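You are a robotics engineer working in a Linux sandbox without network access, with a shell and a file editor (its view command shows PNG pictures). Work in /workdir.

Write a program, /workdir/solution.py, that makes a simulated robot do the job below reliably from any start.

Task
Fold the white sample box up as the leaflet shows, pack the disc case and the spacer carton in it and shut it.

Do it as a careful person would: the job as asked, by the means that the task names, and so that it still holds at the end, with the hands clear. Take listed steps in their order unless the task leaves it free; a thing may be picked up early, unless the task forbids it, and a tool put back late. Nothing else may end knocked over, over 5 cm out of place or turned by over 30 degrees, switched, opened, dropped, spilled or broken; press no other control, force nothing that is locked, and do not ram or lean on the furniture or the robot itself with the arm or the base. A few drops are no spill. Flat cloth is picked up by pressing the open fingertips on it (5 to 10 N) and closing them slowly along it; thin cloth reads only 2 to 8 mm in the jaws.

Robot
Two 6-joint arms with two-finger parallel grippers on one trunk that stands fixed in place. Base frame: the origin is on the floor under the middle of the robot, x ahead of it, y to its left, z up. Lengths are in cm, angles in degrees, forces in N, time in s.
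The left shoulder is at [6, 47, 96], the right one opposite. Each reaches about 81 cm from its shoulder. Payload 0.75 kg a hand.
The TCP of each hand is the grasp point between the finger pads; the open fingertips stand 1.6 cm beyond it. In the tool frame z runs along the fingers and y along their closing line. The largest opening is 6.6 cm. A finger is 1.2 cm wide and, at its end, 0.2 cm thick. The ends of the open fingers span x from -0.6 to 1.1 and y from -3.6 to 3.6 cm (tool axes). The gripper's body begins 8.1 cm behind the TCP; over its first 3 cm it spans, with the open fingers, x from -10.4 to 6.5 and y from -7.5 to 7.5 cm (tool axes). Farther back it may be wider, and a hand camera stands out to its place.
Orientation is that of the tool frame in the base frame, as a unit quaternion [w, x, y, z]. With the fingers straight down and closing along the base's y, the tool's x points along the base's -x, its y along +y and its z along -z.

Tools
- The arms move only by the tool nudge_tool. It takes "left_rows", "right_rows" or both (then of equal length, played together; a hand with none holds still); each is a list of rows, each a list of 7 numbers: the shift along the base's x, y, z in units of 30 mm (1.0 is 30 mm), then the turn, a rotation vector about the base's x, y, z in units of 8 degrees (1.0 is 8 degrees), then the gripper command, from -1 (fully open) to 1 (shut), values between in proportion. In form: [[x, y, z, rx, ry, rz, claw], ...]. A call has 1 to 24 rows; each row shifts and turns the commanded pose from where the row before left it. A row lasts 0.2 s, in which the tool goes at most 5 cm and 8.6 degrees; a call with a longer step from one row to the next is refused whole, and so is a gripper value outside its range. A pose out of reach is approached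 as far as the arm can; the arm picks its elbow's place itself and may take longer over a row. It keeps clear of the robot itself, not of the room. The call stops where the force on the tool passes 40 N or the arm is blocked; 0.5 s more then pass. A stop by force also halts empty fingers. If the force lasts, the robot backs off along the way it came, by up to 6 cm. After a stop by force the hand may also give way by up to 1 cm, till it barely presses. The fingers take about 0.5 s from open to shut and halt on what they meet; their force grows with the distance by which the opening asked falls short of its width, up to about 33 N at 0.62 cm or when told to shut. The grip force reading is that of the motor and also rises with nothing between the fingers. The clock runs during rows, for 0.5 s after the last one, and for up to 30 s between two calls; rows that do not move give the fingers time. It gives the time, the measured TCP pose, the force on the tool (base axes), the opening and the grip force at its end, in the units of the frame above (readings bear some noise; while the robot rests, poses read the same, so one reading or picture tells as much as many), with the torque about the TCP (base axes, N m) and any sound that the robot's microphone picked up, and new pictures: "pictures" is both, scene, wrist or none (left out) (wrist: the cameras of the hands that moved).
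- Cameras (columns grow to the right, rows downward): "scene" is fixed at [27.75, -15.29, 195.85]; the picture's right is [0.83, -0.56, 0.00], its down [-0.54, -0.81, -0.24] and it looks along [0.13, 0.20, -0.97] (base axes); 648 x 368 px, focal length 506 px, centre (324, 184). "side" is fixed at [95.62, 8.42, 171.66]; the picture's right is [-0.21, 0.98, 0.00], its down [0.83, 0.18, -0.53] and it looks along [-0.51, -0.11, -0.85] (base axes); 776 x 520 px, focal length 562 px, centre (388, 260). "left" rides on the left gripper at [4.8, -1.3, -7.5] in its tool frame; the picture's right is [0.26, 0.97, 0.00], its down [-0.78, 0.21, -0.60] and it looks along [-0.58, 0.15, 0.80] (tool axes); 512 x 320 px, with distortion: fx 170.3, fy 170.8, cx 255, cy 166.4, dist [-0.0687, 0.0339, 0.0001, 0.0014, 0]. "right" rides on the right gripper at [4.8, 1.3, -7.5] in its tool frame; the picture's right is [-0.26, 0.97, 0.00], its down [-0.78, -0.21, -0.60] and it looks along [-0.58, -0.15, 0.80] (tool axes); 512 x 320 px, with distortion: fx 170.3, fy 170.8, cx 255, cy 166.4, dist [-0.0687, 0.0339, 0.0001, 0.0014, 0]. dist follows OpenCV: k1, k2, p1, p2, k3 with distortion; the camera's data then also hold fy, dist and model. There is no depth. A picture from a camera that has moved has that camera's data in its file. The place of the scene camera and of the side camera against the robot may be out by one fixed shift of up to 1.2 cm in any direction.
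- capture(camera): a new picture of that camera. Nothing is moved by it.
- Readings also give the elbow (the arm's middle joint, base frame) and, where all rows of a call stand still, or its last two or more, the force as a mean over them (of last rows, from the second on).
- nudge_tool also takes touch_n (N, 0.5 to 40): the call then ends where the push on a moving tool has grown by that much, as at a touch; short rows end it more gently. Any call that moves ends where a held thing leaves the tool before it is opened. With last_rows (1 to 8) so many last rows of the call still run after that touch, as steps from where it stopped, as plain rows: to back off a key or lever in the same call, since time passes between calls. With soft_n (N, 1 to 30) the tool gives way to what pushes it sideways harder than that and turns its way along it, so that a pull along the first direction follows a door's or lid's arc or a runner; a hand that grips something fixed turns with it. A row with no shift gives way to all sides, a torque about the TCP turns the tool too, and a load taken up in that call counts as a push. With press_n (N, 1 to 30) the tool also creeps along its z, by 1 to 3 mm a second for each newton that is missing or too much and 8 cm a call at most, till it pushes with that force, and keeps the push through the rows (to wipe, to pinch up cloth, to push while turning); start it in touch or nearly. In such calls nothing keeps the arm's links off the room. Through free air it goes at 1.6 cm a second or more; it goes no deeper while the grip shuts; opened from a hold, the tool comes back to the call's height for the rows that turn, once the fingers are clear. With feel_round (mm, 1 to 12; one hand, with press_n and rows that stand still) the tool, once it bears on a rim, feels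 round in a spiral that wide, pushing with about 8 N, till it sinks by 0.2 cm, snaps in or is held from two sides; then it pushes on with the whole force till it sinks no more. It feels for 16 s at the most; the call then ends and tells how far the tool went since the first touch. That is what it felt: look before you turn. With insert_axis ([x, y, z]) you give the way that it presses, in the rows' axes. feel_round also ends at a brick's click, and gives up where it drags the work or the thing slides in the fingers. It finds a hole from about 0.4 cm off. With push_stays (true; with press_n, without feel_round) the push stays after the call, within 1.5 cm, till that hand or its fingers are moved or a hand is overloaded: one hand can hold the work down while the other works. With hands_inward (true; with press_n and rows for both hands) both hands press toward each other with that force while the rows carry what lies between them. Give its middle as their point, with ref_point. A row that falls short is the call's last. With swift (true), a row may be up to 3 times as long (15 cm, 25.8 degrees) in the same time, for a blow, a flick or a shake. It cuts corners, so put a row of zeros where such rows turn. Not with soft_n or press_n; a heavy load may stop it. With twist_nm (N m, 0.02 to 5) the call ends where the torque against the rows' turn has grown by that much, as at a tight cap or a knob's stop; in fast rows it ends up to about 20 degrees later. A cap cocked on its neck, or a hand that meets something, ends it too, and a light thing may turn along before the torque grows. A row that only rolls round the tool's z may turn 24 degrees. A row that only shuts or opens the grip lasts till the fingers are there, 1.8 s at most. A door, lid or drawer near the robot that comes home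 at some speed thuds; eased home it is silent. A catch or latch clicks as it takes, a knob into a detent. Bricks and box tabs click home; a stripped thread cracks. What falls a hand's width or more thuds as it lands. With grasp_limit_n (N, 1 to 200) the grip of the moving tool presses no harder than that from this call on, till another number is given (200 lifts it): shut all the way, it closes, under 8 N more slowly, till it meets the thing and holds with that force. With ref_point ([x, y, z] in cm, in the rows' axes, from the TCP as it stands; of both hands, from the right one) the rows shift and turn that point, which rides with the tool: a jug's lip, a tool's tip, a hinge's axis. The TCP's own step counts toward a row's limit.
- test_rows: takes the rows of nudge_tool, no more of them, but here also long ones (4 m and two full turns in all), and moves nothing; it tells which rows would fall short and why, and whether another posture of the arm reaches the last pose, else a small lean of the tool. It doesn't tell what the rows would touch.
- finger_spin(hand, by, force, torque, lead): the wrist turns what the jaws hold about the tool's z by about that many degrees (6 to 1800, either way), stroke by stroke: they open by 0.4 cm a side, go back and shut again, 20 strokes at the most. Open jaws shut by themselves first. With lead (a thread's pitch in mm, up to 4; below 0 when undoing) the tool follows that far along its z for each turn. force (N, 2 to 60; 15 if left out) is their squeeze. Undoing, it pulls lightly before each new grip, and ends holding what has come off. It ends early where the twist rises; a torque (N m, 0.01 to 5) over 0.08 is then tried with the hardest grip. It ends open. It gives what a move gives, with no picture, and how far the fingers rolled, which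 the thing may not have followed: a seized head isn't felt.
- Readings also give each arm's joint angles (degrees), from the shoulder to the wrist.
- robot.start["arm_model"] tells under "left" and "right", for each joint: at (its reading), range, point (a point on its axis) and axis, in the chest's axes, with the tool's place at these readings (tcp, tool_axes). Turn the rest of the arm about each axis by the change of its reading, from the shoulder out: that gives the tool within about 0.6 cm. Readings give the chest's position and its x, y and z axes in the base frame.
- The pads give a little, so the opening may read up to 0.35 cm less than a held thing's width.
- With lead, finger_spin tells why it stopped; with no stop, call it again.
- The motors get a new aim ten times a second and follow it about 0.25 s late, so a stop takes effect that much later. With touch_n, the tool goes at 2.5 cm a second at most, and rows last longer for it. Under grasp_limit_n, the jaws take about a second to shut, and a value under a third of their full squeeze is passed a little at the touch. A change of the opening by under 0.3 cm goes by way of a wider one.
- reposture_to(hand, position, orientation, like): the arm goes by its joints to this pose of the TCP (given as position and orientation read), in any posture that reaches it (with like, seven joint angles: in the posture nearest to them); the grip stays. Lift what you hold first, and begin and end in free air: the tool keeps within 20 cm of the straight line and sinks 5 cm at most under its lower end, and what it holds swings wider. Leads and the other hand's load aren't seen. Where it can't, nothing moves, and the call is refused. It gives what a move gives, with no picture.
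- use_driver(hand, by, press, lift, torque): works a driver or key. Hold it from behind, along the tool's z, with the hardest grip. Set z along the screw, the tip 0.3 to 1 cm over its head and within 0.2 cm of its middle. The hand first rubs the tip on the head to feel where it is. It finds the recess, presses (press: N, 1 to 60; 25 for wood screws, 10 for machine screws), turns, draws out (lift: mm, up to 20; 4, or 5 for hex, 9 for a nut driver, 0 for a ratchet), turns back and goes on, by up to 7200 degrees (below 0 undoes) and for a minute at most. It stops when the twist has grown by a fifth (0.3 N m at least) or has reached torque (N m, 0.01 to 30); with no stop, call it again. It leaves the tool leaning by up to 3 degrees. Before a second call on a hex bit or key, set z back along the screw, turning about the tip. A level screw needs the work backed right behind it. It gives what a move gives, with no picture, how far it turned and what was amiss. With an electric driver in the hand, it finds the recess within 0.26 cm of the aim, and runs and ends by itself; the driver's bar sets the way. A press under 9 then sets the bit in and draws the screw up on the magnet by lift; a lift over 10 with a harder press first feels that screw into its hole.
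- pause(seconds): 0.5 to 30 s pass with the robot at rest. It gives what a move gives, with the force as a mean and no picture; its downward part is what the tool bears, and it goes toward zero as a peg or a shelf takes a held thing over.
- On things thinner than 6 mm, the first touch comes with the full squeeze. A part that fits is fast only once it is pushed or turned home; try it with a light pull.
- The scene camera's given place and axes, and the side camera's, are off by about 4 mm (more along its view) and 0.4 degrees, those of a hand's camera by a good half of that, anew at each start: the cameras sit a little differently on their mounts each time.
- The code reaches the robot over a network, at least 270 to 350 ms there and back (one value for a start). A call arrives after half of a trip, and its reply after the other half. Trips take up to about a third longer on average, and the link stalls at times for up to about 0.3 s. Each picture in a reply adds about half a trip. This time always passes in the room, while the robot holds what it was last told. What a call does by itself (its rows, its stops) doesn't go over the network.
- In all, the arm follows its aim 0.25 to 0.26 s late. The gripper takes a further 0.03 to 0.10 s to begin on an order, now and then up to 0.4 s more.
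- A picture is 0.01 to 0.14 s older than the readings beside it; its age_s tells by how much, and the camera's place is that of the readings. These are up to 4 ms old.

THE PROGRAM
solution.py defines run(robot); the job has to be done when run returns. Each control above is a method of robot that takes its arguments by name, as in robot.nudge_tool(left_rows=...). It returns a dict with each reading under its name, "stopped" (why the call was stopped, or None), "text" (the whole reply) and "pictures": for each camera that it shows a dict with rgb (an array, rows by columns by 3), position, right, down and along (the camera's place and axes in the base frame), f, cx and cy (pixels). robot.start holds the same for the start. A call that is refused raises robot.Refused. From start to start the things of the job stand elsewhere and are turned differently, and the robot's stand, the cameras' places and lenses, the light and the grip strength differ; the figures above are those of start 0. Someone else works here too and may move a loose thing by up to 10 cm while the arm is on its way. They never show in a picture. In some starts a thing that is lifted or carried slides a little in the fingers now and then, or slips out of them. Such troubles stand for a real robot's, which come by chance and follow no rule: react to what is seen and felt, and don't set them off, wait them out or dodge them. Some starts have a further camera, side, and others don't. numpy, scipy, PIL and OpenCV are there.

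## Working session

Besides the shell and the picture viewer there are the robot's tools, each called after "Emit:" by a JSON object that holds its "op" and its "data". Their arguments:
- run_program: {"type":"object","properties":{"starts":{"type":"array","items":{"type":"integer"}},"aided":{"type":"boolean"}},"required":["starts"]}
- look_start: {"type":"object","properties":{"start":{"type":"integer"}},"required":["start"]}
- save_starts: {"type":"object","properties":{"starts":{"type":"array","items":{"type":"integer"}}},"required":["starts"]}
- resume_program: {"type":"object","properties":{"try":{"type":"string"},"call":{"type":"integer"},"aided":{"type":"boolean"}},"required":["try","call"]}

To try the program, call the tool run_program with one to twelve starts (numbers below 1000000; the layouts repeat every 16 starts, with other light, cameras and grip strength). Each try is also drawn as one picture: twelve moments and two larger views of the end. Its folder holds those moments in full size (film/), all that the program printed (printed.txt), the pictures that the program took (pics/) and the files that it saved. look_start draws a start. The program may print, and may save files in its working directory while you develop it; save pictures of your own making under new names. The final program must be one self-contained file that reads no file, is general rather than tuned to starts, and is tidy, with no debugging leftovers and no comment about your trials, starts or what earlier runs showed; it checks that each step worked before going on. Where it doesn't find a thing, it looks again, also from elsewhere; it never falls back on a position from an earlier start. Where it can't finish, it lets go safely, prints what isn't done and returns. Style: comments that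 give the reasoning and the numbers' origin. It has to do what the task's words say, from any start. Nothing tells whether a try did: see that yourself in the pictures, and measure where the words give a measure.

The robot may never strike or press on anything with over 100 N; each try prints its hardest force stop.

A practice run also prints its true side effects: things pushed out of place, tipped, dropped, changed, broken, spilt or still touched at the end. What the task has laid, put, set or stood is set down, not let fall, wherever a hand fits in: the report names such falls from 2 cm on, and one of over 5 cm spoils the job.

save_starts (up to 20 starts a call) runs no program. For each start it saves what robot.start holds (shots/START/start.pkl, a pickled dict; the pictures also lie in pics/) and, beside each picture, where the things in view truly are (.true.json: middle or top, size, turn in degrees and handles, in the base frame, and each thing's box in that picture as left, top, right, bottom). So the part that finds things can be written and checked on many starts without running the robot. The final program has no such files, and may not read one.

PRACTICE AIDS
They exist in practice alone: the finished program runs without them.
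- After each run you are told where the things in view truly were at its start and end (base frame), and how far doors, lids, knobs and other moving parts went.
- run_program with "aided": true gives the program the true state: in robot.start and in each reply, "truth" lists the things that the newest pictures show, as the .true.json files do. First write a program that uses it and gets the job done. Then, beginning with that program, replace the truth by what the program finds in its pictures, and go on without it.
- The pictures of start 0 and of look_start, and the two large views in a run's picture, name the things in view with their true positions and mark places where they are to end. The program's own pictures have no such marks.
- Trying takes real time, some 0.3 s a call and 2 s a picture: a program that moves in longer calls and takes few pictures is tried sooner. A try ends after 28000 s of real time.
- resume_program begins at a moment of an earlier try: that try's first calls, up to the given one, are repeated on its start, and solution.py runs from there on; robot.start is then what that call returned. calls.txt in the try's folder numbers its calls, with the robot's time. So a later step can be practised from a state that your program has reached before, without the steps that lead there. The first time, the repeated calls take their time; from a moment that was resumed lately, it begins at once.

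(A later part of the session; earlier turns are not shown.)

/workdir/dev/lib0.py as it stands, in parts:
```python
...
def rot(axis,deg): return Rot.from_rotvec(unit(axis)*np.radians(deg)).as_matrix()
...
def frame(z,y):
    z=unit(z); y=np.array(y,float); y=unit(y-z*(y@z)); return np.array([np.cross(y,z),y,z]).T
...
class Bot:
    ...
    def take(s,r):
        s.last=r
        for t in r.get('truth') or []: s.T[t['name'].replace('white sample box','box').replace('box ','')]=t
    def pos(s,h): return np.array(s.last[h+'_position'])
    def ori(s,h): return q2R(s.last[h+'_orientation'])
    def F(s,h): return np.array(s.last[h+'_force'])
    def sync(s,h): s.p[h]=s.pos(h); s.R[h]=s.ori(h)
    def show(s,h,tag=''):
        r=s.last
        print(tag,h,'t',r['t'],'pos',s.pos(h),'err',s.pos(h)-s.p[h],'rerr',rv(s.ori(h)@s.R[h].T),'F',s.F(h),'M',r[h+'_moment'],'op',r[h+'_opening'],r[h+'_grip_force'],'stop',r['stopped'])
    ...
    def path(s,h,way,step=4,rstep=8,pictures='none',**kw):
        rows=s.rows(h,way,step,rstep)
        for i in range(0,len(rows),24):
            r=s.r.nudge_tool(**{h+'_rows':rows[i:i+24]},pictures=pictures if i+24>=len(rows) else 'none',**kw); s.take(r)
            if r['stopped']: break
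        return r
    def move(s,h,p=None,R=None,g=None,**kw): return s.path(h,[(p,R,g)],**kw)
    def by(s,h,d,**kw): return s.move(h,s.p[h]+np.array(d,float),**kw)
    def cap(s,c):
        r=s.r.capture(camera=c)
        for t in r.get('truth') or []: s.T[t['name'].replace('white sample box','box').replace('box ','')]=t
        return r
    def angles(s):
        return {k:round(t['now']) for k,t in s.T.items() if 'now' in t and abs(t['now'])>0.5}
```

```bash
cd /workdir; d=$(ls -d runs/* | tail -1); cat $d/printed.txt | cut -c1-200 | grep -v -E "^(right_|chest)"; ls $d/pics
```

```text
 left t 3.1 pos [47.5  46.17 90.58] err [-0.5   0.17  0.58] rerr [-0.69  0.69  0.23] F [-3.   0.   0.7] M [0.02, 0.09, -0.02] op 0.0 25.9 stop None
zero left t 4.1 pos [47.67 46.1  90.56] err [-0.33  0.1   0.56] rerr [-0.92  0.46  0.11] F [-1.5  0.5 -0.9] M [0.03, 0.08, -0.03] op 0.0 26.0 stop None
zero left t 5.1 pos [47.68 46.1  90.56] err [-0.32  0.1   0.56] rerr [-0.92  0.23  0.11] F [-1.2  0.1  1.2] M [0.05, 0.08, -0.07] op 0.0 26.1 stop None
zero left t 6.1 pos [47.69 46.1  90.56] err [-0.31  0.1   0.56] rerr [-0.92  0.23  0.23] F [-1.3 -0.4  0.5] M [0.03, 0.06, 0.0] op 0.0 26.0 stop None
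x+.1 left t 7.1 pos [47.71 46.1  90.56] err [-0.39  0.1   0.56] rerr [-0.92  0.23  0.23] F [-2.8 -0.2 -0.5] M [0.01, 0.02, -0.03] op 0.0 25.7 stop None
x+.1 left t 8.1 pos [47.78 46.11 90.51] err [-0.42  0.11  0.51] rerr [-0.92  0.23  0.23] F [-2.9 -1.4 -0.3] M [0.06, 0.03, 0.03] op 0.0 26.1 stop None
x+.1 left t 9.1 pos [47.89 46.12 90.53] err [-0.41  0.12  0.53] rerr [-0.92  0.23  0.23] F [-3.4  0.1 -0.5] M [0.04, 0.01, -0.01] op 0.0 26.1 stop None
x+.1 left t 10.0 pos [47.91 46.12 90.48] err [-0.49  0.12  0.48] rerr [-0.92  0.23  0.23] F [-3.5 -0.6  0.2] M [0.02, 0.04, 0.01] op 0.0 25.4 stop None
x+.1 left t 11.0 pos [48.1  46.09 90.53] err [-0.4   0.09  0.53] rerr [-0.92  0.11  0.23] F [-3.3 -0.4  0. ] M [0.04, -0.06, -0.02] op 0.0 25.5 stop None
x+.1 left t 12.0 pos [48.18 46.11 90.46] err [-0.42  0.11  0.46] rerr [-0.92  0.11  0.23] F [-3.4  0.9 -0.4] M [0.02, -0.11, 0.0] op 0.0 25.8 stop None
x-.1 left t 13.0 pos [48.21 46.1  90.49] err [-0.29  0.1   0.49] rerr [-0.92  0.11  0.23] F [-1.3  0.5 -0.6] M [0.02, -0.05, 0.01] op 0.0 25.2 stop None
x-.1 left t 14.0 pos [48.22 46.1  90.49] err [-0.18  0.1   0.49] rerr [-0.92  0.11  0.23] F [ 0.4 -0.3  0.9] M [0.04, 0.01, -0.01] op 0.0 25.2 stop None
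x-.1 left t 15.0 pos [48.21 46.1  90.48] err [-0.09  0.1   0.48] rerr [-0.92  0.11  0.23] F [0.9 0.3 0.4] M [0.01, 0.0, -0.05] op 0.0 25.6 stop None
x-.1 left t 16.0 pos [48.13 46.1  90.42] err [-0.07  0.1   0.42] rerr [-0.92  0.23  0.23] F [ 1.7 -0.3  0.5] M [-0.01, 0.08, -0.01] op 0.0 25.5 stop None
x-.1 left t 17.0 pos [47.99 46.1  90.27] err [-0.11  0.1   0.27] rerr [-0.92  0.46  0.23] F [ 3.4 -0.3  0. ] M [0.03, 0.08, -0.03] op 0.0 25.8 stop None
x-.1 left t 18.0 pos [47.89 46.1  90.14] err [-0.11  0.1   0.14] rerr [-0.92  0.57  0.23] F [ 3.8 -0.2 -0.3] M [0.03, 0.11, 0.01] op 0.0 25.8 stop None
y+.1 left t 19.0 pos [47.86 46.1  90.11] err [-0.14  0.    0.11] rerr [-0.92  0.57  0.23] F [ 3.2 -0.9 -0.3] M [0.04, 0.02, 0.0] op 0.0 25.7 stop None
y+.1 left t 20.0 pos [47.85 46.1  90.11] err [-0.15 -0.1   0.11] rerr [-0.92  0.57  0.23] F [ 3.6 -0.1  0.7] M [0.03, 0.09, -0.04] op 0.0 26.1 stop None
y+.1 left t 21.0 pos [47.84 46.13 90.11] err [-0.16 -0.17  0.11] rerr [-0.92  0.57  0.11] F [ 2.   0.1 -0.1] M [0.0, 0.05, 0.02] op 0.0 25.6 stop None
y+.1 left t 21.9 pos [47.82 46.28 90.1 ] err [-0.18 -0.12  0.1 ] rerr [-1.03  0.57  0.11] F [ 2.1 -0.4 -0.3] M [0.0, 0.08, -0.02] op 0.0 25.7 stop None
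y+.1 left t 22.9 pos [47.81 46.3  90.1 ] err [-0.19 -0.2   0.1 ] rerr [-1.03  0.57  0.11] F [ 1.9 -0.3 -0.3] M [0.01, 0.09, -0.01] op 0.0 25.6 stop None
y+.1 left t 23.9 pos [47.83 46.46 90.1 ] err [-0.17 -0.14  0.1 ] rerr [-1.03  0.57  0.11] F [ 2.5 -0.3 -0.1] M [0.01, 0.05, -0.01] op 0.0 25.7 stop None
z-.1 left t 24.9 pos [47.83 46.46 90.1 ] err [-0.17 -0.14  0.2 ] rerr [-1.03  0.57  0.23] F [ 2.2 -0.7 -0.8] M [0.04, 0.05, 0.01] op 0.0 26.3 stop None
z-.1 left t 25.9 pos [47.86 46.48 90.1 ] err [-0.14 -0.12  0.3 ] rerr [-1.03  0.46  0.11] F [2.8 0.  0.4] M [0.01, 0.1, -0.01] op 0.0 25.6 stop None
z-.1 left t 26.9 pos [47.84 46.48 90.02] err [-0.16 -0.12  0.32] rerr [-1.03  0.34  0.11] F [ 2.6 -1.  -0.3] M [0.02, 0.09, 0.03] op 0.0 25.6 stop None
z-.1 left t 27.9 pos [47.85 46.49 90.01] err [-0.15 -0.11  0.41] rerr [-1.03  0.34  0.11] F [1.2 0.  0.5] M [0.02, 0.08, 0.04] op 0.0 25.9 stop None
z-.1 left t 28.9 pos [47.81 46.52 89.93] err [-0.19 -0.08  0.43] rerr [-1.03  0.34  0.11] F [2.3 0.2 0.2] M [0.03, 0.07, 0.0] op 0.0 25.6 stop None
z-.1 left t 29.9 pos [47.82 46.53 89.92] err [-0.18 -0.07  0.52] rerr [-1.03  0.34  0.11] F [ 0.  -0.2  0.2] M [0.02, 0.1, 0.01] op 0.0 25.8 stop None
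 left t 31.3 pos [47.82 46.1  79.85] err [-0.18  0.1   0.85] rerr [-1.03 -0.34  0.11] F [0.3 0.2 0.9] M [0.03, 0.05, -0.05] op 0.0 25.6 stop None
touch left t 34.2 pos [47.92 46.08 75.55] err [-0.08  0.08  2.55] rerr [-1.03 -0.46  0.34] F [-1.2  0.3  2.5] M [-0.03, -0.05, 0.03] op 0.0 26.0 stop stopped in row 11 (left hand): the force on the to
t: 34.2
left_position: [47.92, 46.08, 75.55]
left_orientation: [0.004, -0.003, 1.0, -0.009]
left_force: [-1.2, 0.3, 2.5]
left_moment: [-0.03, -0.05, 0.03]
left_opening: 0.0
left_grip_force: 26.0
left_joint angles: [0.8, 33.6, 0.0, 104.0, 1.4, 42.0, 0.0]
left_elbow: [27.61, 46.71, 117.69]
left joints allow a turn about the tool's z of: [170.0, -170.0]
stopped in row 11 (left hand): the force on the tool changed by as much as was asked; the commanded pose now lies on the row's line, as far along as the tool got
dict_keys(['stopped', 'text', 't', 'left_position', 'left_orientation', 'left_force', 'left_moment', 'left_opening', 'left_grip_force', 'left_joint angles', 'left_elbow', 'right_position', 'right_orie
zero left t 35.2 pos [47.92 46.08 75.56] err [0.   0.   0.01] rerr [0. 0. 0.] F [-2.6  0.3  0.4] M [-0.04, -0.07, 0.01] op 0.0 25.9 stop None
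zero left t 36.2 pos [47.92 46.08 75.56] err [0.   0.   0.01] rerr [0. 0. 0.] F [-0.2 -0.1  0.1] M [-0.03, -0.05, 0.03] op 0.0 25.9 stop None
z-.2 left t 37.2 pos [47.93 46.08 75.56] err [0.01 0.   0.21] rerr [0. 0. 0.] F [-1.8  0.6  2. ] M [-0.02, 0.07, -0.01] op 0.0 25.8 stop None
z-.2 left t 38.2 pos [47.95 46.08 75.55] err [0.03 0.   0.4 ] rerr [ 0.   -0.11  0.  ] F [-3.3 -0.2  3.9] M [-0.01, 0.16, 0.05] op 0.0 25.8 stop None
z-.2 left t 39.2 pos [47.96 46.09 75.54] err [0.04 0.01 0.59] rerr [ 0.11 -0.11  0.  ] F [-5.4 -0.2  8.8] M [-0.02, 0.23, 0.06] op 0.0 26.0 stop None
z-.2 left t 40.2 pos [47.97 46.09 75.53] err [0.05 0.01 0.78] rerr [ 0.11 -0.11  0.  ] F [-7.1  1.  14.2] M [-0.01, 0.33, 0.04] op 0.0 25.8 stop None
z-.2 left t 41.2 pos [47.97 46.08 75.55] err [0.05 0.   1.  ] rerr [ 0.11 -0.11  0.  ] F [-9.3  0.  19.5] M [-0.01, 0.38, 0.0] op 0.0 25.8 stop None
z-.2 left t 42.2 pos [47.97 46.09 75.54] err [0.05 0.01 1.19] rerr [ 0.11 -0.11  0.  ] F [-11.8   1.2  24.6] M [0.0, 0.45, 0.01] op 0.0 25.9 stop None
z+.2 left t 43.2 pos [47.97 46.09 75.54] err [0.05 0.01 0.99] rerr [ 0.11 -0.11  0.  ] F [-11.    0.9  23.8] M [0.03, 0.35, 0.03] op 0.0 26.0 stop None
z+.2 left t 44.2 pos [47.97 46.09 75.55] err [0.05 0.01 0.8 ] rerr [ 0.11 -0.11  0.  ] F [-9.5  0.9 19.4] M [0.02, 0.24, 0.03] op 0.0 26.0 stop None
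z+.2 left t 45.2 pos [47.96 46.09 75.56] err [0.04 0.01 0.61] rerr [ 0.11 -0.11  0.  ] F [-6.5  0.6 16.1] M [0.03, 0.18, 0.03] op 0.0 26.0 stop None
z+.2 left t 46.2 pos [47.95 46.08 75.57] err [0.03 0.   0.42] rerr [0.11 0.   0.  ] F [-5.3  1.2 10.5] M [0.0, 0.14, 0.0] op 0.0 25.8 stop None
z+.2 left t 47.2 pos [47.94 46.08 75.58] err [0.02 0.   0.23] rerr [0.11 0.   0.  ] F [-3.   0.8  6.5] M [-0.03, 0.0, 0.02] op 0.0 25.8 stop None
z+.2 left t 48.2 pos [47.94 46.07 75.58] err [ 0.02 -0.01  0.03] rerr [0.11 0.   0.  ] F [ 0.7 -0.1  1.6] M [0.0, -0.08, -0.01] op 0.0 26.2 stop None
z+.2 left t 49.1 pos [47.83 46.09 75.58] err [-0.09  0.01 -0.17] rerr [ 0.11  0.23 -0.  ] F [ 0.2 -0.3 -0.8] M [-0.03, -0.06, 0.07] op 0.0 25.4 stop None
z+.2 left t 50.1 pos [47.74 46.07 75.6 ] err [-0.18 -0.01 -0.35] rerr [ 0.11  0.57 -0.  ] F [ 0.7  0.4 -1.5] M [0.0, -0.07, 0.01] op 0.0 25.7 stop None
z+.2 left t 51.1 pos [47.65 46.1  75.62] err [-0.27  0.02 -0.53] rerr [ 0.11  0.8  -0.01] F [ 1.3 -0.9 -1.8] M [-0.02, -0.1, 0.03] op 0.0 25.8 stop None
z+.2 left t 52.1 pos [47.6  46.1  75.64] err [-0.32  0.02 -0.71] rerr [ 0.11  0.92 -0.01] F [ 0.5  0.7 -3.5] M [0.01, -0.09, 0.03] op 0.0 25.8 stop None
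 left t 53.1 pos [47.52 46.08 78.53] err [-0.4   0.   -0.82] rerr [ 0.11  1.26 -0.01] F [ 0.1 -0.4 -1.6] M [-0.05, -0.04, 0.03] op 0.0 25.7 stop None
touch left t 54.9 pos [47.9  46.09 78.56] err [-0.02  0.01  4.21] rerr [0.11 0.   0.  ] F [ 1.  -0.4 -0.6] M [-0.02, 0.0, 0.03] op 0.0 26.1 stop stopped in row 5 (left hand): the force on the tool cha
zero left t 55.9 pos [47.9  46.09 78.56] err [0. 0. 0.] rerr [0. 0. 0.] F [-0.8 -0.3  0.2] M [-0.03, -0.03, -0.02] op 0.0 26.4 stop None
t: 57.9
left_position: [48.06, 46.11, 77.21]
left_orientation: [0.005, -0.003, 1.0, -0.008]
left_force: [-2.0, 0.4, 0.7]
left_mean force: [-1.28, -0.08, 0.93]
left_still pressing with: 6
left_moment: [-0.04, 0.07, -0.01]
left_opening: 0.0
left_grip_force: 25.8
left_joint angles: [0.8, 31.5, 0.0, 103.8, 1.3, 44.2, 0.2]
left_elbow: [26.71, 46.69, 118.51]
left joints allow a turn about the tool's z of: [170.0, -170.0]
 left t 57.9 pos [48.06 46.11 77.21] err [ 0.16  0.02 -1.35] rerr [ 0.   -0.11  0.  ] F [-2.   0.4  0.7] M [-0.04, 0.07, -0.01] op 0.0 25.8 stop None
 left t 59.7 pos [48.11 46.09 76.16] err [ 0.21  0.   -2.4 ] rerr [ 0.   -0.23  0.  ] F [-0.3  0.   1.9] M [-0.03, 0.07, 0.01] op 0.0 25.6 stop None
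 left t 60.7 pos [47.77 46.1  77.62] err [-0.13  0.01 -3.94] rerr [0.11 0.69 0.11] F [ 2.7 -0.7 -2.9] M [0.0, -0.04, 0.02] op 0.0 25.8 stop None
 left t 63.5 pos [45.35 13.96 98.64] err [ 0.35 -0.04  0.64] rerr [ 0.23 -0.69 -0.34] F [-4.2  3.8 -1.6] M [-0.05, -0.01, -0.02] op 6.61 0.1 stop None
 right t 65.7 pos [ 41.78 -12.2   95.93] err [-0.22 -0.2  -0.07] rerr [-0.34 -0.11  0.23] F [-4.  -2.6 -1.4] M [0.08, -0.05, 0.03] op 6.61 0.0 stop None
 left t 69.5 pos [42.41  5.09 98.9 ] err [0.37 0.08 0.4 ] rerr [-0.35  0.74 -0.43] F [-3.3  2.3  0.6] M [0.04, -0.02, 0.05] op 6.61 0.1 stop None
 left t 70.7 pos [42.38 -2.9  98.93] err [0.34 0.09 0.43] rerr [-0.72  1.09 -1.09] F [-3.9  2.5 -0.4] M [-0.01, 0.05, -0.02] op 6.61 0.1 stop None
 right t 74.0 pos [ 41.94 -12.16  95.89] err [-0.06 -0.16 -0.11] rerr [ 0.    0.81 -0.16] F [-3.2 -1.6 -0.5] M [-0.07, 0.01, 0.03] op 6.61 0.1 stop None
 right t 76.9 pos [ 41.93 -12.12  95.9 ] err [-0.07 -0.12 -0.1 ] rerr [ 0.16  0.97 -0.08] F [-3.9 -3.1 -2.1] M [0.03, -0.07, 0.03] op 0.0 26.1 stop None
000_left.json
000_left.png
000_right.json
000_right.png
000_scene.json
000_scene.png
000_side.json
000_side.png
070_left.json
070_left.png
072_left.json
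072_left.png
076_left.json
076_left.png
077_right.json
077_right.png
078_scene.json
078_scene.png
079_side.json
079_side.png
```

```bash
cd /workdir; cat > dev/mont.py <<'EOF'
import sys,cv2,glob,numpy as np,os
# usage: mont.py cols scale gain files...
cols=int(sys.argv[1]); sc=float(sys.argv[2]); gam=float(sys.argv[3]); fs=sys.argv[4:]
ims=[]
for f in fs:
    im=cv2.imread(f); im=(255*(im/255.)**gam).astype(np.uint8)
    im=cv2.resize(im,None,fx=sc,fy=sc,interpolation=cv2.INTER_CUBIC if sc>1 else cv2.INTER_AREA)
    cv2.putText(im,os.path.basename(f)[:-4],(4,14),0,.5,(0,0,255),1); ims.append(im)
h=max(i.shape[0] for i in ims); w=max(i.shape[1] for i in ims)
ims=[cv2.copyMakeBorder(i,0,h-i.shape[0],0,w-i.shape[1],cv2.BORDER_CONSTANT) for i in ims]
while len(ims)%cols: ims.append(ims[0]*0)
cv2.imwrite('/workdir/dev/a.png',np.vstack([np.hstack(ims[j:j+cols]) for j in range(0,len(ims),cols)]))
EOF
cd runs/003_start9/pics; python3 ../../../dev/mont.py 2 1.4 0.55 070_left.png 072_left.png 076_left.png 077_right.png
```

```text
(no output)
```

View /workdir/dev/a.png

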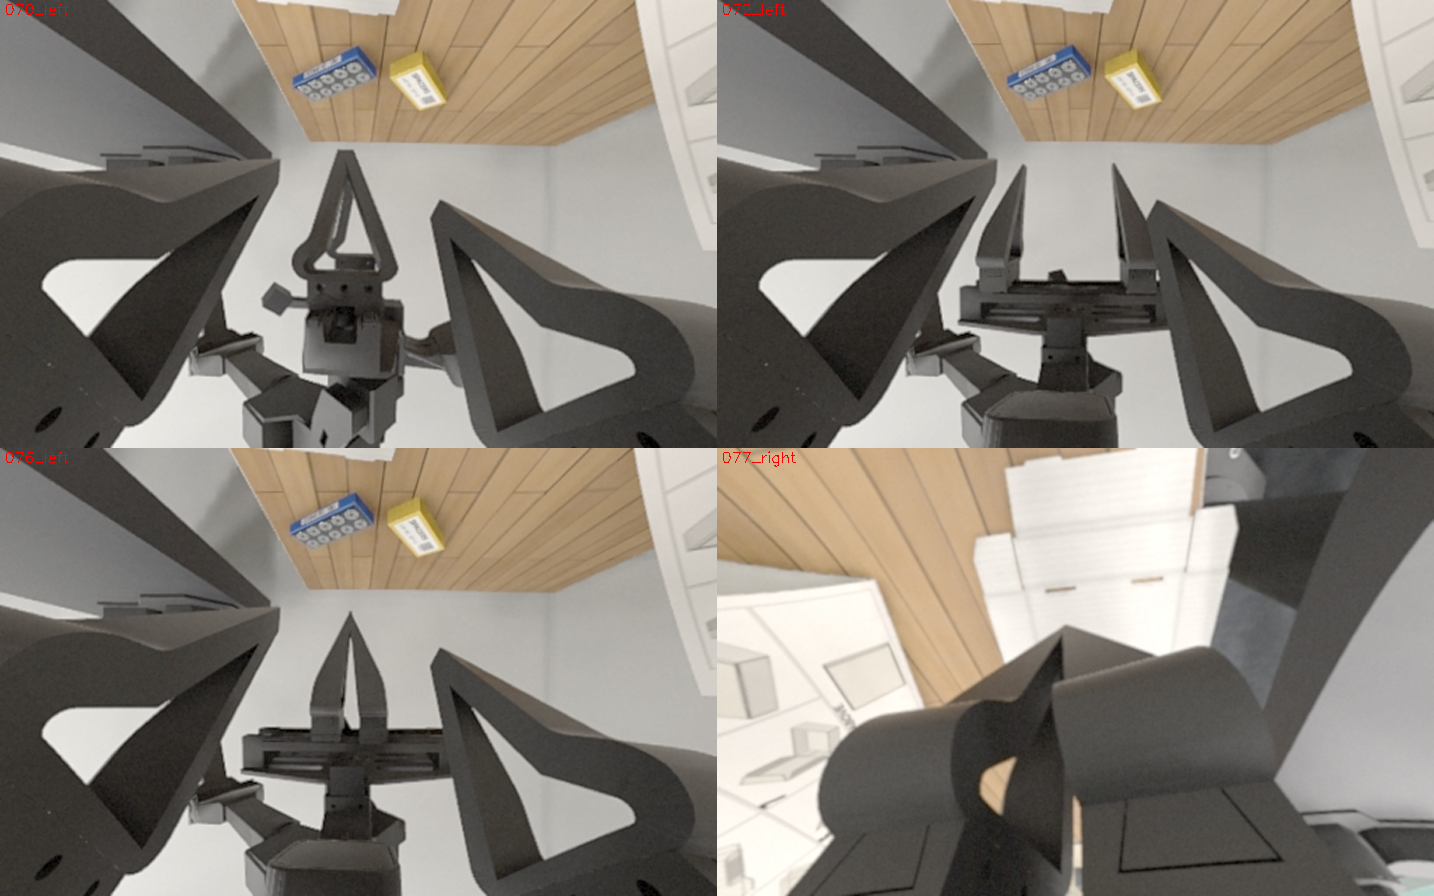

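```bash
cd /workdir; cat > dev/e.py <<'EOF'
def run(robot):
    b=Bot(robot)
    c=np.array(b.T['box']['centre']); c[2]=74; d=np.array(b.T['lid']['centre'])-b.T['front wall']['centre']
    B=rot([0,0,1],np.degrees(np.arctan2(d[1],d[0]))-90)
    W=lambda *p: c+B@np.array(p,float)
    def tcp(p,R,off): return p-R@np.array(off,float)
    RL=B@rot([1,0,0],-35)@frame([0,0,-1],[1,0,0])
    RR=B@rot([0,1,0],12)@rot([1,0,0],35)@frame([0,0,-1],[-1,0,0])
    print(RL,RR)
    tl=[0,0,1.6]; tr=[0,-3.3,1.6]
    b.move('left',tcp(W(0,6,10),RL,tl),RL,1); b.show('left')
    b.move('left',tcp(W(0,6,2),RL,tl)); b.show('left')
    b.by('left',[0,0,-4],step=.4,touch_n=4); b.show('left'); b.sync('left')
    b.by('left',[0,0,-.7]); b.show('left')
    b.move('right',tcp(W(15.5,-4,12),RR,tr),RR,-1); b.show('right')
    b.move('right',tcp(W(15.5,-4,2),RR,tr),pictures='both'); b.show('right')
    b.by('right',[0,0,-4],step=.4,touch_n=4); b.show('right'); b.sync('right')
    def tip(): return (b.pos('right')+b.ori('right')@tr-c)@B
    print(tip())
    b.by('right',[0,0,.2])
    b.by('right',B@[-3,0,0],step=.3,touch_n=4,pictures='wrist'); b.show('right'); print(tip()); b.sync('right')
    t0=tip(); hx=t0[0]-5.1
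    for th in [0,8,16,24,32,45,60,75,90,105,120,135,150]:
        r=4.6; a=np.radians(th)
        b.move('right',tcp(W(hx+r*np.cos(a),t0[1],t0[2]+r*np.sin(a)),RR,tr),pictures='wrist' if th in(16,32,60,120,150) else 'none'); b.show('right',th); print(tip(),b.angles(),b.T['box']['centre'],b.T['box']['tilt'],b.F('left'))
    b.by('right',B@[5,0,4]); print(b.angles())
    b.by('right',B@[0,0,4],pictures='both'); print(b.angles())
    for i in range(4):
        b.take(robot.pause(seconds=3)); print(b.last['t'],b.T['right side']['now'])
    b.cap('scene');print(b.T['right side']['now'])
EOF
cat dev/lib0.py dev/e.py > solution.py; cat > dev/last.sh <<'EOF'
#!/bin/bash
cd /workdir; d=$(ls -d runs/* | tail -1); echo $d; cat $d/printed.txt | cut -c1-${1:-220}; ls $d/pics | grep png | tr '\n' ' '
EOF
chmod +x dev/last.sh
```

```text
(no output)
```

Emit:
{"op": "run_program", "data": {"starts": [9], "aided": true}}

```text
start 9: the program ran to its end; ended at 49 s after 29 calls; force stops 0; side effects: flatbox is still touched; picture: runs/004_start9/film.png
truly, at the start (base frame, cm): white sample box middle [39.9, 0.0, 74.1], turned -7.0 degrees; disc case middle [37.9, -31.0, 75.1], turned -148.0 degrees; white sample box inside top [39.9, 0.2, 74.3], turned -7.0 degrees; spacer carton middle [52.0, -32.1, 75.1], turned -54.0 degrees; white sample box left side middle [28.3, 1.5, 74.1], turned to -0.0 degrees (shut 90.0, open 0.0); white sample box back wall middle [41.3, 11.7, 74.1], turned to -0.0 degrees (shut 90.0, open 0.0); white sample box left back ear middle [29.7, 13.0, 74.1], turned to 0.0 degrees (shut 90.0, open 0.0); white sample box front wall middle [38.5, -11.6, 74.1], turned to -0.0 degrees (shut 90.0, open 0.0); white sample box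 left front ear middle [26.9, -10.2, 74.1], turned to -0.0 degrees (shut 90.0, open 0.0); white sample box right side middle [51.5, -1.4, 74.1], turned to 0.0 degrees (shut 90.0, open 0.0); white sample box wall top middle [38.1, -14.5, 74.1], turned to -0.0 degrees (shut 90.0, open 0.0); white sample box right back ear middle [52.9, 10.2, 74.1], turned to 0.0 degrees (shut 90.0, open 0.0); white sample box inner wall middle [37.8, -17.3, 74.1], turned to -0.0 degrees (shut 90.0, open 0.0); white sample box lid middle [42.7, 22.8, 74.1], turned to 0.0 degrees (shut 90.0, open 0.0); white sample box left lid wing middle [32.1, 24.4, 74.1], turned to 0.0 degrees (shut 90.0, open 0.0); white sample box right front ear middle [50.1, -13.0, 74.1], turned to -0.0 degrees (shut 90.0, open 0.0)
truly, at the end (base frame, cm): white sample box middle [39.9, 0.0, 74.1], turned -7.0 degrees; disc case middle [37.9, -31.0, 75.1], turned -148.0 degrees; white sample box inside top [40.0, 0.2, 74.3], turned -7.0 degrees; spacer carton middle [52.0, -32.1, 75.1], turned -54.0 degrees; white sample box back wall middle [41.4, 11.7, 74.1], turned to 0.0 degrees (shut 90.0, open 0.0); white sample box left back ear middle [29.7, 13.0, 74.2], turned to 0.0 degrees (shut 90.0, open 0.0); white sample box right back ear middle [53.0, 10.2, 74.2], turned to 0.0 degrees (shut 90.0, open 0.0); white sample box left side middle [28.3, 1.4, 74.2], turned to 0.0 degrees (shut 90.0, open 0.0); white sample box right side middle [51.6, -1.4, 74.2], turned to 0.0 degrees (shut 90.0, open 0.0); white sample box right front ear middle [50.1, -13.1, 74.2], turned to -0.0 degrees (shut 90.0, open 0.0); white sample box lid middle [42.7, 22.8, 74.1], turned to -0.0 degrees (shut 90.0, open 0.0); white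 sample box front wall middle [38.5, -11.6, 74.2], turned to 0.0 degrees (shut 90.0, open 0.0); white sample box wall top middle [38.2, -14.5, 74.2], turned to -0.0 degrees (shut 90.0, open 0.0); white sample box inner wall middle [37.8, -17.3, 74.2], turned to -0.0 degrees (shut 90.0, open 0.0); white sample box left lid wing middle [32.1, 24.4, 74.1], turned to 0.0 degrees (shut 90.0, open 0.0); white sample box right lid wing middle [53.4, 21.8, 74.1], turned to -0.0 degrees (shut 90.0, open 0.0)
truly, parts that move: white sample box left side turns from 90 (shut) to 0 (open) degrees: -0 at the start, -0 to -0 on the way, 0 at the end; white sample box back wall turns from 90 (shut) to 0 (open) degrees: -0 at the start, -0 to -0 on the way, 0 at the end; white sample box left back ear turns from 90 (shut) to 0 (open) degrees: 0 at the start, 0 to 0 on the way, 0 at the end; white sample box front wall turns from 90 (shut) to 0 (open) degrees: -0 at the start, -0 to -0 on the way, 0 at the end; white sample box left front ear turns from 90 (shut) to 0 (open) degrees: -0 at the start, -0 to -0 on the way, -0 at the end; white sample box right side turns from 90 (shut) to 0 (open) degrees: 0 at the start, 0 to 0 on the way, 0 at the end; white sample box wall top turns from 90 (shut) to 0 (open) degrees: -0 at the start, -0 to -0 on the way, -0 at the end; white sample box right back ear turns from 90 (shut) to 0 (open) degrees: 0 at the start, 0 to 0 on the way, 0 at the end
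[ 4.9  3.1 -0.8] M [-0.02, -0.04, 0.01] op 6.61 0.1 stop None
[14.92 -4.54  0.59] {} [39.9, 0.0, 74.1] 0 [-0.1  0.   1. ]
16 right t 19.7 pos [50.84 -6.87 76.81] err [ 0.05 -0.29 -1.33] rerr [-0.41  0.99 -0.25] F [ 5.3  2.2 -2.5] M [0.04, -0.03, -0.08] op 6.61 0.0 stop None
[14.58 -4.6   0.73] {} [39.9, 0.0, 74.1] 0 [0.5 0.2 0.4]
24 right t 20.9 pos [50.64 -6.74 77.55] err [ 0.07 -0.19 -1.2 ] rerr [-0.43  0.96 -0.17] F [ 6.2  3.5 -2. ] M [0.04, -0.03, -0.08] op 6.61 0.1 stop None
[14.37 -4.49  1.47] {} [39.9, 0.0, 74.1] 0 [0.2 0.1 0.7]
32 right t 21.9 pos [50.31 -6.73 78.18] err [ 0.04 -0.22 -1.13] rerr [-0.38  1.09 -0.05] F [ 5.4  3.2 -2.4] M [-0.06, 0.05, -0.03] op 6.61 0.1 stop None
[14.03 -4.52  2.1 ] {} [39.9, 0.0, 74.1] 0 [ 1.1 -0.2  0.4]
45 right t 23.0 pos [49.72 -6.66 78.97] err [ 0.09 -0.22 -1.16] rerr [-0.55  1.08  0.05] F [ 6.4  3.1 -2.6] M [0.04, 0.06, 0.04] op 6.61 0.0 stop None
[13.43 -4.52  2.89] {} [39.9, 0.0, 74.1] 0 [ 1.2 -0.3  0.6]
60 right t 24.0 pos [48.77 -6.56 79.72] err [ 0.09 -0.24 -1.14] rerr [-0.65  0.97  0.12] F [ 5.5  3.2 -2.2] M [-0.08, 0.03, 0.06] op 6.61 0.1 stop None
[12.48 -4.53  3.64] {} [39.9, 0.0, 74.1] 0 [ 0.  -0.7  0.8]
75 right t 25.2 pos [47.68 -6.42 80.24] err [ 0.1  -0.23 -1.08] rerr [-0.77  0.92  0.03] F [ 5.3  3.2 -2.5] M [-0.06, 0.05, 0.05] op 6.61 0.0 stop None
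[11.39 -4.54  4.16] {} [39.9, 0.0, 74.1] 0 [ 0.1 -0.3  0.5]
90 right t 26.2 pos [46.53 -6.3  80.46] err [ 0.13 -0.26 -1.02] rerr [-0.65  0.97  0.12] F [ 5.9  3.1 -1.2] M [-0.05, 0.04, 0.08] op 6.61 0.1 stop None
[10.23 -4.55  4.38] {} [39.9, 0.0, 74.1] 0 [ 0.4 -0.4  0.2]
105 right t 27.2 pos [45.38 -6.16 80.3 ] err [ 0.16 -0.26 -1.02] rerr [-0.74  0.91  0.1 ] F [ 4.3  3.1 -1.8] M [-0.05, 0.06, 0.07] op 6.61 0.0 stop None
[ 9.07 -4.55  4.22] {} [39.9, 0.0, 74.1] 0 [-0.4 -0.2  0.2]
120 right t 28.1 pos [44.26 -5.98 79.92] err [ 0.14 -0.22 -0.94] rerr [-0.77  0.92  0.03] F [ 3.6  3.2 -2.6] M [-0.04, 0.05, 0.07] op 6.61 0.0 stop None
[ 7.94 -4.51  3.84] {} [39.9, 0.0, 74.1] 0 [ 0.8 -0.5  0.5]
135 right t 29.3 pos [43.28 -5.9  79.21] err [ 0.11 -0.25 -0.92] rerr [-0.75  0.96 -0.05] F [ 3.9  4.1 -2.8] M [-0.01, 0.08, 0.07] op 6.61 0.0 stop None
[ 6.96 -4.56  3.13] {} [39.9, 0.0, 74.1] 0 [ 0.2 -0.1  0.2]
150 right t 30.3 pos [42.64 -5.79 78.6 ] err [ 0.19 -0.23 -0.58] rerr [-0.61  0.59 -0.01] F [ 4.   3.3 -1.3] M [-0.06, 0.01, 0.09] op 6.61 0.1 stop None
[ 6.32 -4.52  2.54] {} [39.9, 0.0, 74.1] 0 [-0.2  0.2  0. ]
{}
{}
36.7 0.0
40.5 0.0
44.3 0.0
48.1 0.0
0.0
```

```bash
/workdir/dev/last.sh
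```

```text
runs/004_start9
[[ 0.1   0.99 -0.07]
 [ 0.81 -0.12 -0.57]
 [-0.57  0.   -0.82]] [[-0.22 -0.97 -0.1 ]
 [-0.8   0.12  0.59]
 [-0.56  0.21 -0.8 ]]
 left t 3.3 pos [40.47  7.2  85.66] err [-0.27  0.33  0.35] rerr [ 0.46  1.56 -0.43] F [-2.8  2.1  1. ] M [0.0, -0.07, 0.01] op 0.0 25.9 stop None
 left t 4.5 pos [40.54  6.91 78.13] err [-0.2   0.04  0.82] rerr [-0.07  1.34 -1.2 ] F [ 0.6  0.2 -0.1] M [0.03, -0.02, -0.05] op 0.0 25.8 stop None
 left t 6.5 pos [40.45  6.96 76.3 ] err [-0.29  0.09  2.99] rerr [-0.03  1.9  -0.52] F [-1.3 -1.5  3.1] M [-0.03, -0.05, 0.11] op 0.0 25.8 stop stopped in row 6 (left hand): the force on the tool changed by as much as wa
 left t 7.5 pos [40.49  6.94 76.35] err [ 0.04 -0.02  0.75] rerr [-0.21 -0.42 -0.29] F [-0.3  0.3  3.4] M [0.01, 0.05, -0.08] op 0.0 25.8 stop None
 right t 10.5 pos [51.54 -6.83 87.55] err [-0.22 -0.43 -0.42] rerr [-0.16  0.89 -0.32] F [-5.4 -2.3  0. ] M [-0.02, -0.05, -0.08] op 6.61 0.1 stop None
 right t 11.9 pos [51.72 -6.57 78.16] err [-0.04 -0.17  0.19] rerr [0.34 0.5  0.2 ] F [0.2 0.5 1.4] M [-0.04, 0.06, 0.04] op 6.61 0.0 stop None
 right t 14.2 pos [51.62 -6.62 76.56] err [-0.14 -0.22  2.59] rerr [0.6  0.53 0.28] F [1.2 1.  2.6] M [0.04, -0.17, -0.06] op 6.58 0.0 stop stopped in row 6 (right hand): the force on the tool changed by as much as was a
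[15.37 -4.2   0.57]
 right t 16.5 pos [51.5  -6.67 76.93] err [ 2.86 -0.41  0.17] rerr [-0.24  0.55 -0.31] F [-3.5 -2.4  1.8] M [-0.07, -0.1, -0.01] op 6.61 0.2 stop stopped in row 2 (right hand): the force on the tool changed by as much as
[15.24 -4.29  0.91]
0 right t 17.7 pos [51.28 -6.76 76.59] err [ 0.31 -0.16 -0.29] rerr [ 0.27 -0.17  0.17] F [5.8 2.2 1.3] M [-0.06, -0.12, 0.08] op 6.61 0.1 stop None
[15.03 -4.39  0.58] {} [39.9, 0.0, 74.1] 0 [ 0.4 -1.6  0.8]
8 right t 18.8 pos [51.16 -6.88 76.62] err [ 0.24 -0.29 -0.9 ] rerr [ 0.03  0.19 -0.03] F [ 4.9  3.1 -0.8] M [-0.02, -0.04, 0.01] op 6.61 0.1 stop None
[14.92 -4.54  0.59] {} [39.9, 0.0, 74.1] 0 [-0.1  0.   1. ]
16 right t 19.7 pos [50.84 -6.87 76.81] err [ 0.05 -0.29 -1.33] rerr [-0.41  0.99 -0.25] F [ 5.3  2.2 -2.5] M [0.04, -0.03, -0.08] op 6.61 0.0 stop None
[14.58 -4.6   0.73] {} [39.9, 0.0, 74.1] 0 [0.5 0.2 0.4]
24 right t 20.9 pos [50.64 -6.74 77.55] err [ 0.07 -0.19 -1.2 ] rerr [-0.43  0.96 -0.17] F [ 6.2  3.5 -2. ] M [0.04, -0.03, -0.08] op 6.61 0.1 stop None
[14.37 -4.49  1.47] {} [39.9, 0.0, 74.1] 0 [0.2 0.1 0.7]
32 right t 21.9 pos [50.31 -6.73 78.18] err [ 0.04 -0.22 -1.13] rerr [-0.38  1.09 -0.05] F [ 5.4  3.2 -2.4] M [-0.06, 0.05, -0.03] op 6.61 0.1 stop None
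[14.03 -4.52  2.1 ] {} [39.9, 0.0, 74.1] 0 [ 1.1 -0.2  0.4]
45 right t 23.0 pos [49.72 -6.66 78.97] err [ 0.09 -0.22 -1.16] rerr [-0.55  1.08  0.05] F [ 6.4  3.1 -2.6] M [0.04, 0.06, 0.04] op 6.61 0.0 stop None
[13.43 -4.52  2.89] {} [39.9, 0.0, 74.1] 0 [ 1.2 -0.3  0.6]
60 right t 24.0 pos [48.77 -6.56 79.72] err [ 0.09 -0.24 -1.14] rerr [-0.65  0.97  0.12] F [ 5.5  3.2 -2.2] M [-0.08, 0.03, 0.06] op 6.61 0.1 stop None
[12.48 -4.53  3.64] {} [39.9, 0.0, 74.1] 0 [ 0.  -0.7  0.8]
75 right t 25.2 pos [47.68 -6.42 80.24] err [ 0.1  -0.23 -1.08] rerr [-0.77  0.92  0.03] F [ 5.3  3.2 -2.5] M [-0.06, 0.05, 0.05] op 6.61 0.0 stop None
[11.39 -4.54  4.16] {} [39.9, 0.0, 74.1] 0 [ 0.1 -0.3  0.5]
90 right t 26.2 pos [46.53 -6.3  80.46] err [ 0.13 -0.26 -1.02] rerr [-0.65  0.97  0.12] F [ 5.9  3.1 -1.2] M [-0.05, 0.04, 0.08] op 6.61 0.1 stop None
[10.23 -4.55  4.38] {} [39.9, 0.0, 74.1] 0 [ 0.4 -0.4  0.2]
105 right t 27.2 pos [45.38 -6.16 80.3 ] err [ 0.16 -0.26 -1.02] rerr [-0.74  0.91  0.1 ] F [ 4.3  3.1 -1.8] M [-0.05, 0.06, 0.07] op 6.61 0.0 stop None
[ 9.07 -4.55  4.22] {} [39.9, 0.0, 74.1] 0 [-0.4 -0.2  0.2]
120 right t 28.1 pos [44.26 -5.98 79.92] err [ 0.14 -0.22 -0.94] rerr [-0.77  0.92  0.03] F [ 3.6  3.2 -2.6] M [-0.04, 0.05, 0.07] op 6.61 0.0 stop None
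[ 7.94 -4.51  3.84] {} [39.9, 0.0, 74.1] 0 [ 0.8 -0.5  0.5]
135 right t 29.3 pos [43.28 -5.9  79.21] err [ 0.11 -0.25 -0.92] rerr [-0.75  0.96 -0.05] F [ 3.9  4.1 -2.8] M [-0.01, 0.08, 0.07] op 6.61 0.0 stop None
[ 6.96 -4.56  3.13] {} [39.9, 0.0, 74.1] 0 [ 0.2 -0.1  0.2]
150 right t 30.3 pos [42.64 -5.79 78.6 ] err [ 0.19 -0.23 -0.58] rerr [-0.61  0.59 -0.01] F [ 4.   3.3 -1.3] M [-0.06, 0.01, 0.09] op 6.61 0.1 stop None
[ 6.32 -4.52  2.54] {} [39.9, 0.0, 74.1] 0 [-0.2  0.2  0. ]
{}
{}
36.7 0.0
40.5 0.0
44.3 0.0
48.1 0.0
0.0
000_left.png 000_right.png 000_scene.png 000_side.png 007_right.png 007_scene.png 010_right.png 014_right.png 016_right.png 019_right.png 023_right.png 026_right.png 028_right.png 028_scene.png 035_scene.png 
```

```bash
cd /workdir; python3 - <<'EOF'
s=open('dev/lib0.py').read()
s=s.replace("""            if r['stopped']: break
""","""            s.log()
            if r['stopped']: break
""")
s=s.replace("        s.T={}\n","        s.T={}; s.L=[]\n")
s+='''    def log(s):
        s.L.append(dict(p=dict(s.p),R=dict(s.R),r={k:v for k,v in s.last.items() if k not in('pictures',)}))
        pickle.dump((s.r.start.get('arm_model'),s.L),open('log.pkl','wb'))
'''
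open('dev/lib0.py','w').write(s)
EOF
cat > dev/e.py <<'EOF'
def run(robot):
    b=Bot(robot)
    c=np.array(b.T['box']['centre']); c[2]=74; d=np.array(b.T['lid']['centre'])-b.T['front wall']['centre']
    B=rot([0,0,1],np.degrees(np.arctan2(d[1],d[0]))-90)
    W=lambda *p: c+B@np.array(p,float)
    def tcp(p,R,off): return p-R@np.array(off,float)
    RL=B@rot([1,0,0],-35)@frame([0,0,-1],[1,0,0])
    RR=B@rot([0,1,0],12)@rot([1,0,0],35)@frame([0,0,-1],[-1,0,0])
    tl=[0,0,1.6]; tr=[0,-3.3,1.6]
    b.move('left',tcp(W(0,6,10),RL,tl),RL,1)
    b.move('left',tcp(W(0,6,2),RL,tl)); b.show('left')
    b.move('left',tcp(W(0,6,-1),RL,tl),step=.5); b.show('left')
    b.by('left',[0,0,-.3]); b.show('left')
    b.move('right',tcp(W(15.5,-4,12),RR,tr),RR,-1)
    b.move('right',tcp(W(15.5,-4,2),RR,tr)); b.show('right')
    b.move('right',tcp(W(15.5,-4,-1),RR,tr),step=.5,pictures='both'); b.show('right')
    def tip(): return (b.pos('right')+b.ori('right')@tr-c)@B
    print(tip()); z0=tip()[2]
    for x in [15.5,14.8,14.2,13.8,13.4]:
        b.move('right',tcp(W(x,-4,z0-.3),RR,tr),step=.3); b.show('right'); print(tip(),b.angles())
    b.cap('right')
    t0=tip(); hx=t0[0]-5.1
    for th in [0,8,16,24,32,45,60,75,90,105,120,135,150]:
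        r=4.3; a=np.radians(th)
        b.move('right',tcp(W(hx+r*np.cos(a),-4,t0[2]+r*np.sin(a)+min(th/20,1)),RR,tr),pictures='wrist' if th in(16,32,60,120,150) else 'none'); b.show('right',th); print(tip(),b.angles(),b.T['box']['centre'],b.T['box']['tilt'],b.F('left'))
    b.by('right',B@[5,0,4]); print(b.angles())
    b.by('right',B@[0,0,4],pictures='both'); print(b.angles())
    for i in range(4):
        b.take(robot.pause(seconds=3)); print(b.last['t'],b.T['right side']['now'])
    b.cap('scene');print(b.T['right side']['now'])
EOF
cat dev/lib0.py dev/e.py > solution.py
```

```text
(no output)
```

Emit:
{"op": "run_program", "data": {"starts": [9], "aided": true}}

```text
start 9: the program ran to its end; ended at 53 s after 33 calls; force stops 0; side effects: flatbox is still touched; picture: runs/005_start9/film.png
truly, at the start (base frame, cm): white sample box middle [39.9, 0.0, 74.1], turned -7.0 degrees; disc case middle [37.9, -31.0, 75.1], turned -148.0 degrees; white sample box inside top [39.9, 0.2, 74.3], turned -7.0 degrees; spacer carton middle [52.0, -32.1, 75.1], turned -54.0 degrees; white sample box left side middle [28.3, 1.5, 74.1], turned to -0.0 degrees (shut 90.0, open 0.0); white sample box back wall middle [41.3, 11.7, 74.1], turned to -0.0 degrees (shut 90.0, open 0.0); white sample box left back ear middle [29.7, 13.0, 74.1], turned to 0.0 degrees (shut 90.0, open 0.0); white sample box front wall middle [38.5, -11.6, 74.1], turned to -0.0 degrees (shut 90.0, open 0.0); white sample box left front ear middle [26.9, -10.2, 74.1], turned to -0.0 degrees (shut 90.0, open 0.0); white sample box right side middle [51.5, -1.4, 74.1], turned to 0.0 degrees (shut 90.0, open 0.0); white sample box wall top middle [38.1, -14.5, 74.1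], turned to -0.0 degrees (shut 90.0, open 0.0); white sample box right back ear middle [52.9, 10.2, 74.1], turned to 0.0 degrees (shut 90.0, open 0.0); white sample box inner wall middle [37.8, -17.3, 74.1], turned to -0.0 degrees (shut 90.0, open 0.0); white sample box lid middle [42.7, 22.8, 74.1], turned to 0.0 degrees (shut 90.0, open 0.0); white sample box left lid wing middle [32.1, 24.4, 74.1], turned to 0.0 degrees (shut 90.0, open 0.0); white sample box right front ear middle [50.1, -13.0, 74.1], turned to -0.0 degrees (shut 90.0, open 0.0)
truly, at the end (base frame, cm): white sample box middle [40.2, -0.7, 74.1], turned -8.0 degrees; disc case middle [37.9, -31.0, 75.1], turned -148.0 degrees; white sample box inside top [40.2, -0.5, 74.3], turned -8.0 degrees; spacer carton middle [52.0, -32.1, 75.1], turned -54.0 degrees; white sample box back wall middle [41.8, 10.9, 74.2], turned to 0.2 degrees (shut 90.0, open 0.0); white sample box left back ear middle [30.2, 12.5, 74.2], turned to 0.1 degrees (shut 90.0, open 0.0); white sample box right back ear middle [53.4, 9.2, 74.2], turned to 0.1 degrees (shut 90.0, open 0.0); white sample box left side middle [28.6, 1.0, 74.2], turned to 0.1 degrees (shut 90.0, open 0.0); white sample box right side middle [51.8, -2.4, 74.2], turned to 0.4 degrees (shut 90.0, open 0.0); white sample box right front ear middle [50.1, -14.0, 74.2], turned to -0.0 degrees (shut 90.0, open 0.0); white sample box lid middle [43.4, 22.0, 74.2], turned to -0.2 degrees (shut 90.0, open 0.0); white sample box front wall middle [38.5, -12.3, 74.2], turned to 0.2 degrees (shut 90.0, open 0.0); white sample box wall top middle [38.1, -15.2, 74.2], turned to -0.0 degrees (shut 90.0, open 0.0); white sample box left lid wing middle [32.9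, 23.9, 74.2], turned to -0.0 degrees (shut 90.0, open 0.0); white sample box inner wall middle [37.7, -18.0, 74.2], turned to -0.0 degrees (shut 90.0, open 0.0); white sample box right lid wing middle [54.1, 20.8, 74.2], turned to -0.0 degrees (shut 90.0, open 0.0)
truly, parts that move: white sample box left side turns from 90 (shut) to 0 (open) degrees: -0 at the start, -0 to 0.1 on the way, 0.1 at the end; white sample box back wall turns from 90 (shut) to 0 (open) degrees: -0 at the start, -0 to 0.2 on the way, 0.2 at the end; white sample box left back ear turns from 90 (shut) to 0 (open) degrees: 0 at the start, 0 to 0.1 on the way, 0.1 at the end; white sample box front wall turns from 90 (shut) to 0 (open) degrees: -0 at the start, -0 to 0.5 on the way, 0.2 at the end; white sample box left front ear turns from 90 (shut) to 0 (open) degrees: -0 at the start, -0 to -0 on the way, -0 at the end; white sample box right side turns from 90 (shut) to 0 (open) degrees: 0 at the start, 0 to 3.2 on the way, 0.4 at the end; white sample box wall top turns from 90 (shut) to 0 (open) degrees: -0 at the start, -0 to -0 on the way, -0 at the end; white sample box right back ear turns from 90 (shut) to 0 (open) degrees: 0 at the start, 0 to 0.1 on the way, 0.1 at the end
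1] op 6.61 0.5 stop None
[14.42 -4.85  0.57] {} [40.2, -0.5, 74.1] 0 [-6.3  4.9 21.9]
16 right t 24.3 pos [50.5  -7.25 76.86] err [ 0.52 -1.07 -1.67] rerr [ 0.04  1.17 -1.01] F [ 9.7  4.  -4.2] M [0.06, -0.14, -0.07] op 6.61 0.1 stop None
[14.33 -5.05  0.83] {'right side': 3} [40.2, -0.6, 74.1] 0 [-6.2  6.3 20.6]
24 right t 25.4 pos [49.73 -6.79 77.64] err [-0.05 -0.63 -1.66] rerr [-0.03  1.7  -0.5 ] F [ 5.7  3.1 -2.8] M [-0.05, -0.09, -0.02] op 6.61 0.0 stop None
[13.48 -4.66  1.58] {} [40.1, -0.6, 74.1] 0 [-4.9  5.8 19.9]
32 right t 26.4 pos [49.2  -6.57 78.02] err [-0.3  -0.44 -1.81] rerr [-0.13  1.92 -0.08] F [ 6.3  4.  -3.5] M [-0.03, -0.03, -0.04] op 6.61 0.0 stop None
[12.92 -4.49  1.95] {} [40.1, -0.6, 74.1] 0 [-6.2  6.5 20.1]
45 right t 27.5 pos [48.64 -6.58 78.97] err [-0.25 -0.53 -1.62] rerr [-0.23  2.03 -0.12] F [ 5.2  3.6 -2.6] M [-0.01, 0.08, 0.07] op 6.61 0.0 stop None
[12.36 -4.58  2.89] {} [40.1, -0.6, 74.1] 0 [-6.9  6.3 21.5]
60 right t 28.5 pos [47.77 -6.47 79.6 ] err [-0.24 -0.53 -1.67] rerr [-0.3   1.91  0.02] F [ 5.2  2.8 -2.8] M [-0.06, 0.04, 0.06] op 6.61 0.0 stop None
[11.49 -4.57  3.53] {} [40.1, -0.6, 74.1] 0 [-7.2  6.5 20.8]
75 right t 29.7 pos [46.73 -6.35 80.13] err [-0.25 -0.53 -1.57] rerr [-0.28  2.06  0.07] F [ 3.5  3.8 -2.8] M [-0.05, 0.02, 0.08] op 6.61 0.1 stop None
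[10.43 -4.57  4.05] {} [40.1, -0.6, 74.1] 0 [-6.6  7.  20.7]
90 right t 30.7 pos [45.63 -6.19 80.28] err [-0.25 -0.51 -1.57] rerr [-0.3   1.91  0.02] F [ 4.4  2.9 -2.9] M [-0.06, 0.02, 0.05] op 6.61 0.1 stop None
[ 9.33 -4.55  4.21] {} [40.1, -0.6, 74.1] 0 [-5.7  6.9 21.6]
105 right t 31.6 pos [44.53 -6.06 80.12] err [-0.24 -0.51 -1.58] rerr [-0.33  1.92 -0.05] F [ 4.7  3.8 -2.4] M [-0.05, 0.03, 0.09] op 6.61 0.1 stop None
[ 8.22 -4.56  4.05] {} [40.1, -0.6, 74.1] 0 [-6.8  5.5 21. ]
120 right t 32.6 pos [43.52 -5.99 79.83] err [-0.22 -0.57 -1.44] rerr [-0.3   1.91  0.02] F [ 4.2  2.2 -1.8] M [-0.01, 0.03, 0.04] op 6.61 0.1 stop None
[ 7.21 -4.61  3.76] {} [40.1, -0.6, 74.1] 0 [-5.8  6.3 21.8]
135 right t 33.8 pos [42.61 -5.9  79.23] err [-0.25 -0.58 -1.36] rerr [-0.3   1.91  0.02] F [ 3.   2.9 -1.9] M [-0.01, 0.05, 0.08] op 6.61 0.0 stop None
[ 6.29 -4.63  3.16] {} [40.1, -0.7, 74.1] 0 [-6.5  6.  21.2]
150 right t 34.8 pos [42.02 -5.74 78.72] err [-0.16 -0.51 -0.98] rerr [-0.09  1.66 -0.07] F [ 3.7  2.7 -1.4] M [-0.03, -0.01, 0.08] op 6.61 0.0 stop None
[ 5.7  -4.54  2.66] {} [40.1, -0.7, 74.1] 0 [-5.7  6.7 21.6]
{}
{}
41.2 0.5
45.0 0.5
48.8 0.5
52.6 0.4
0.4
```

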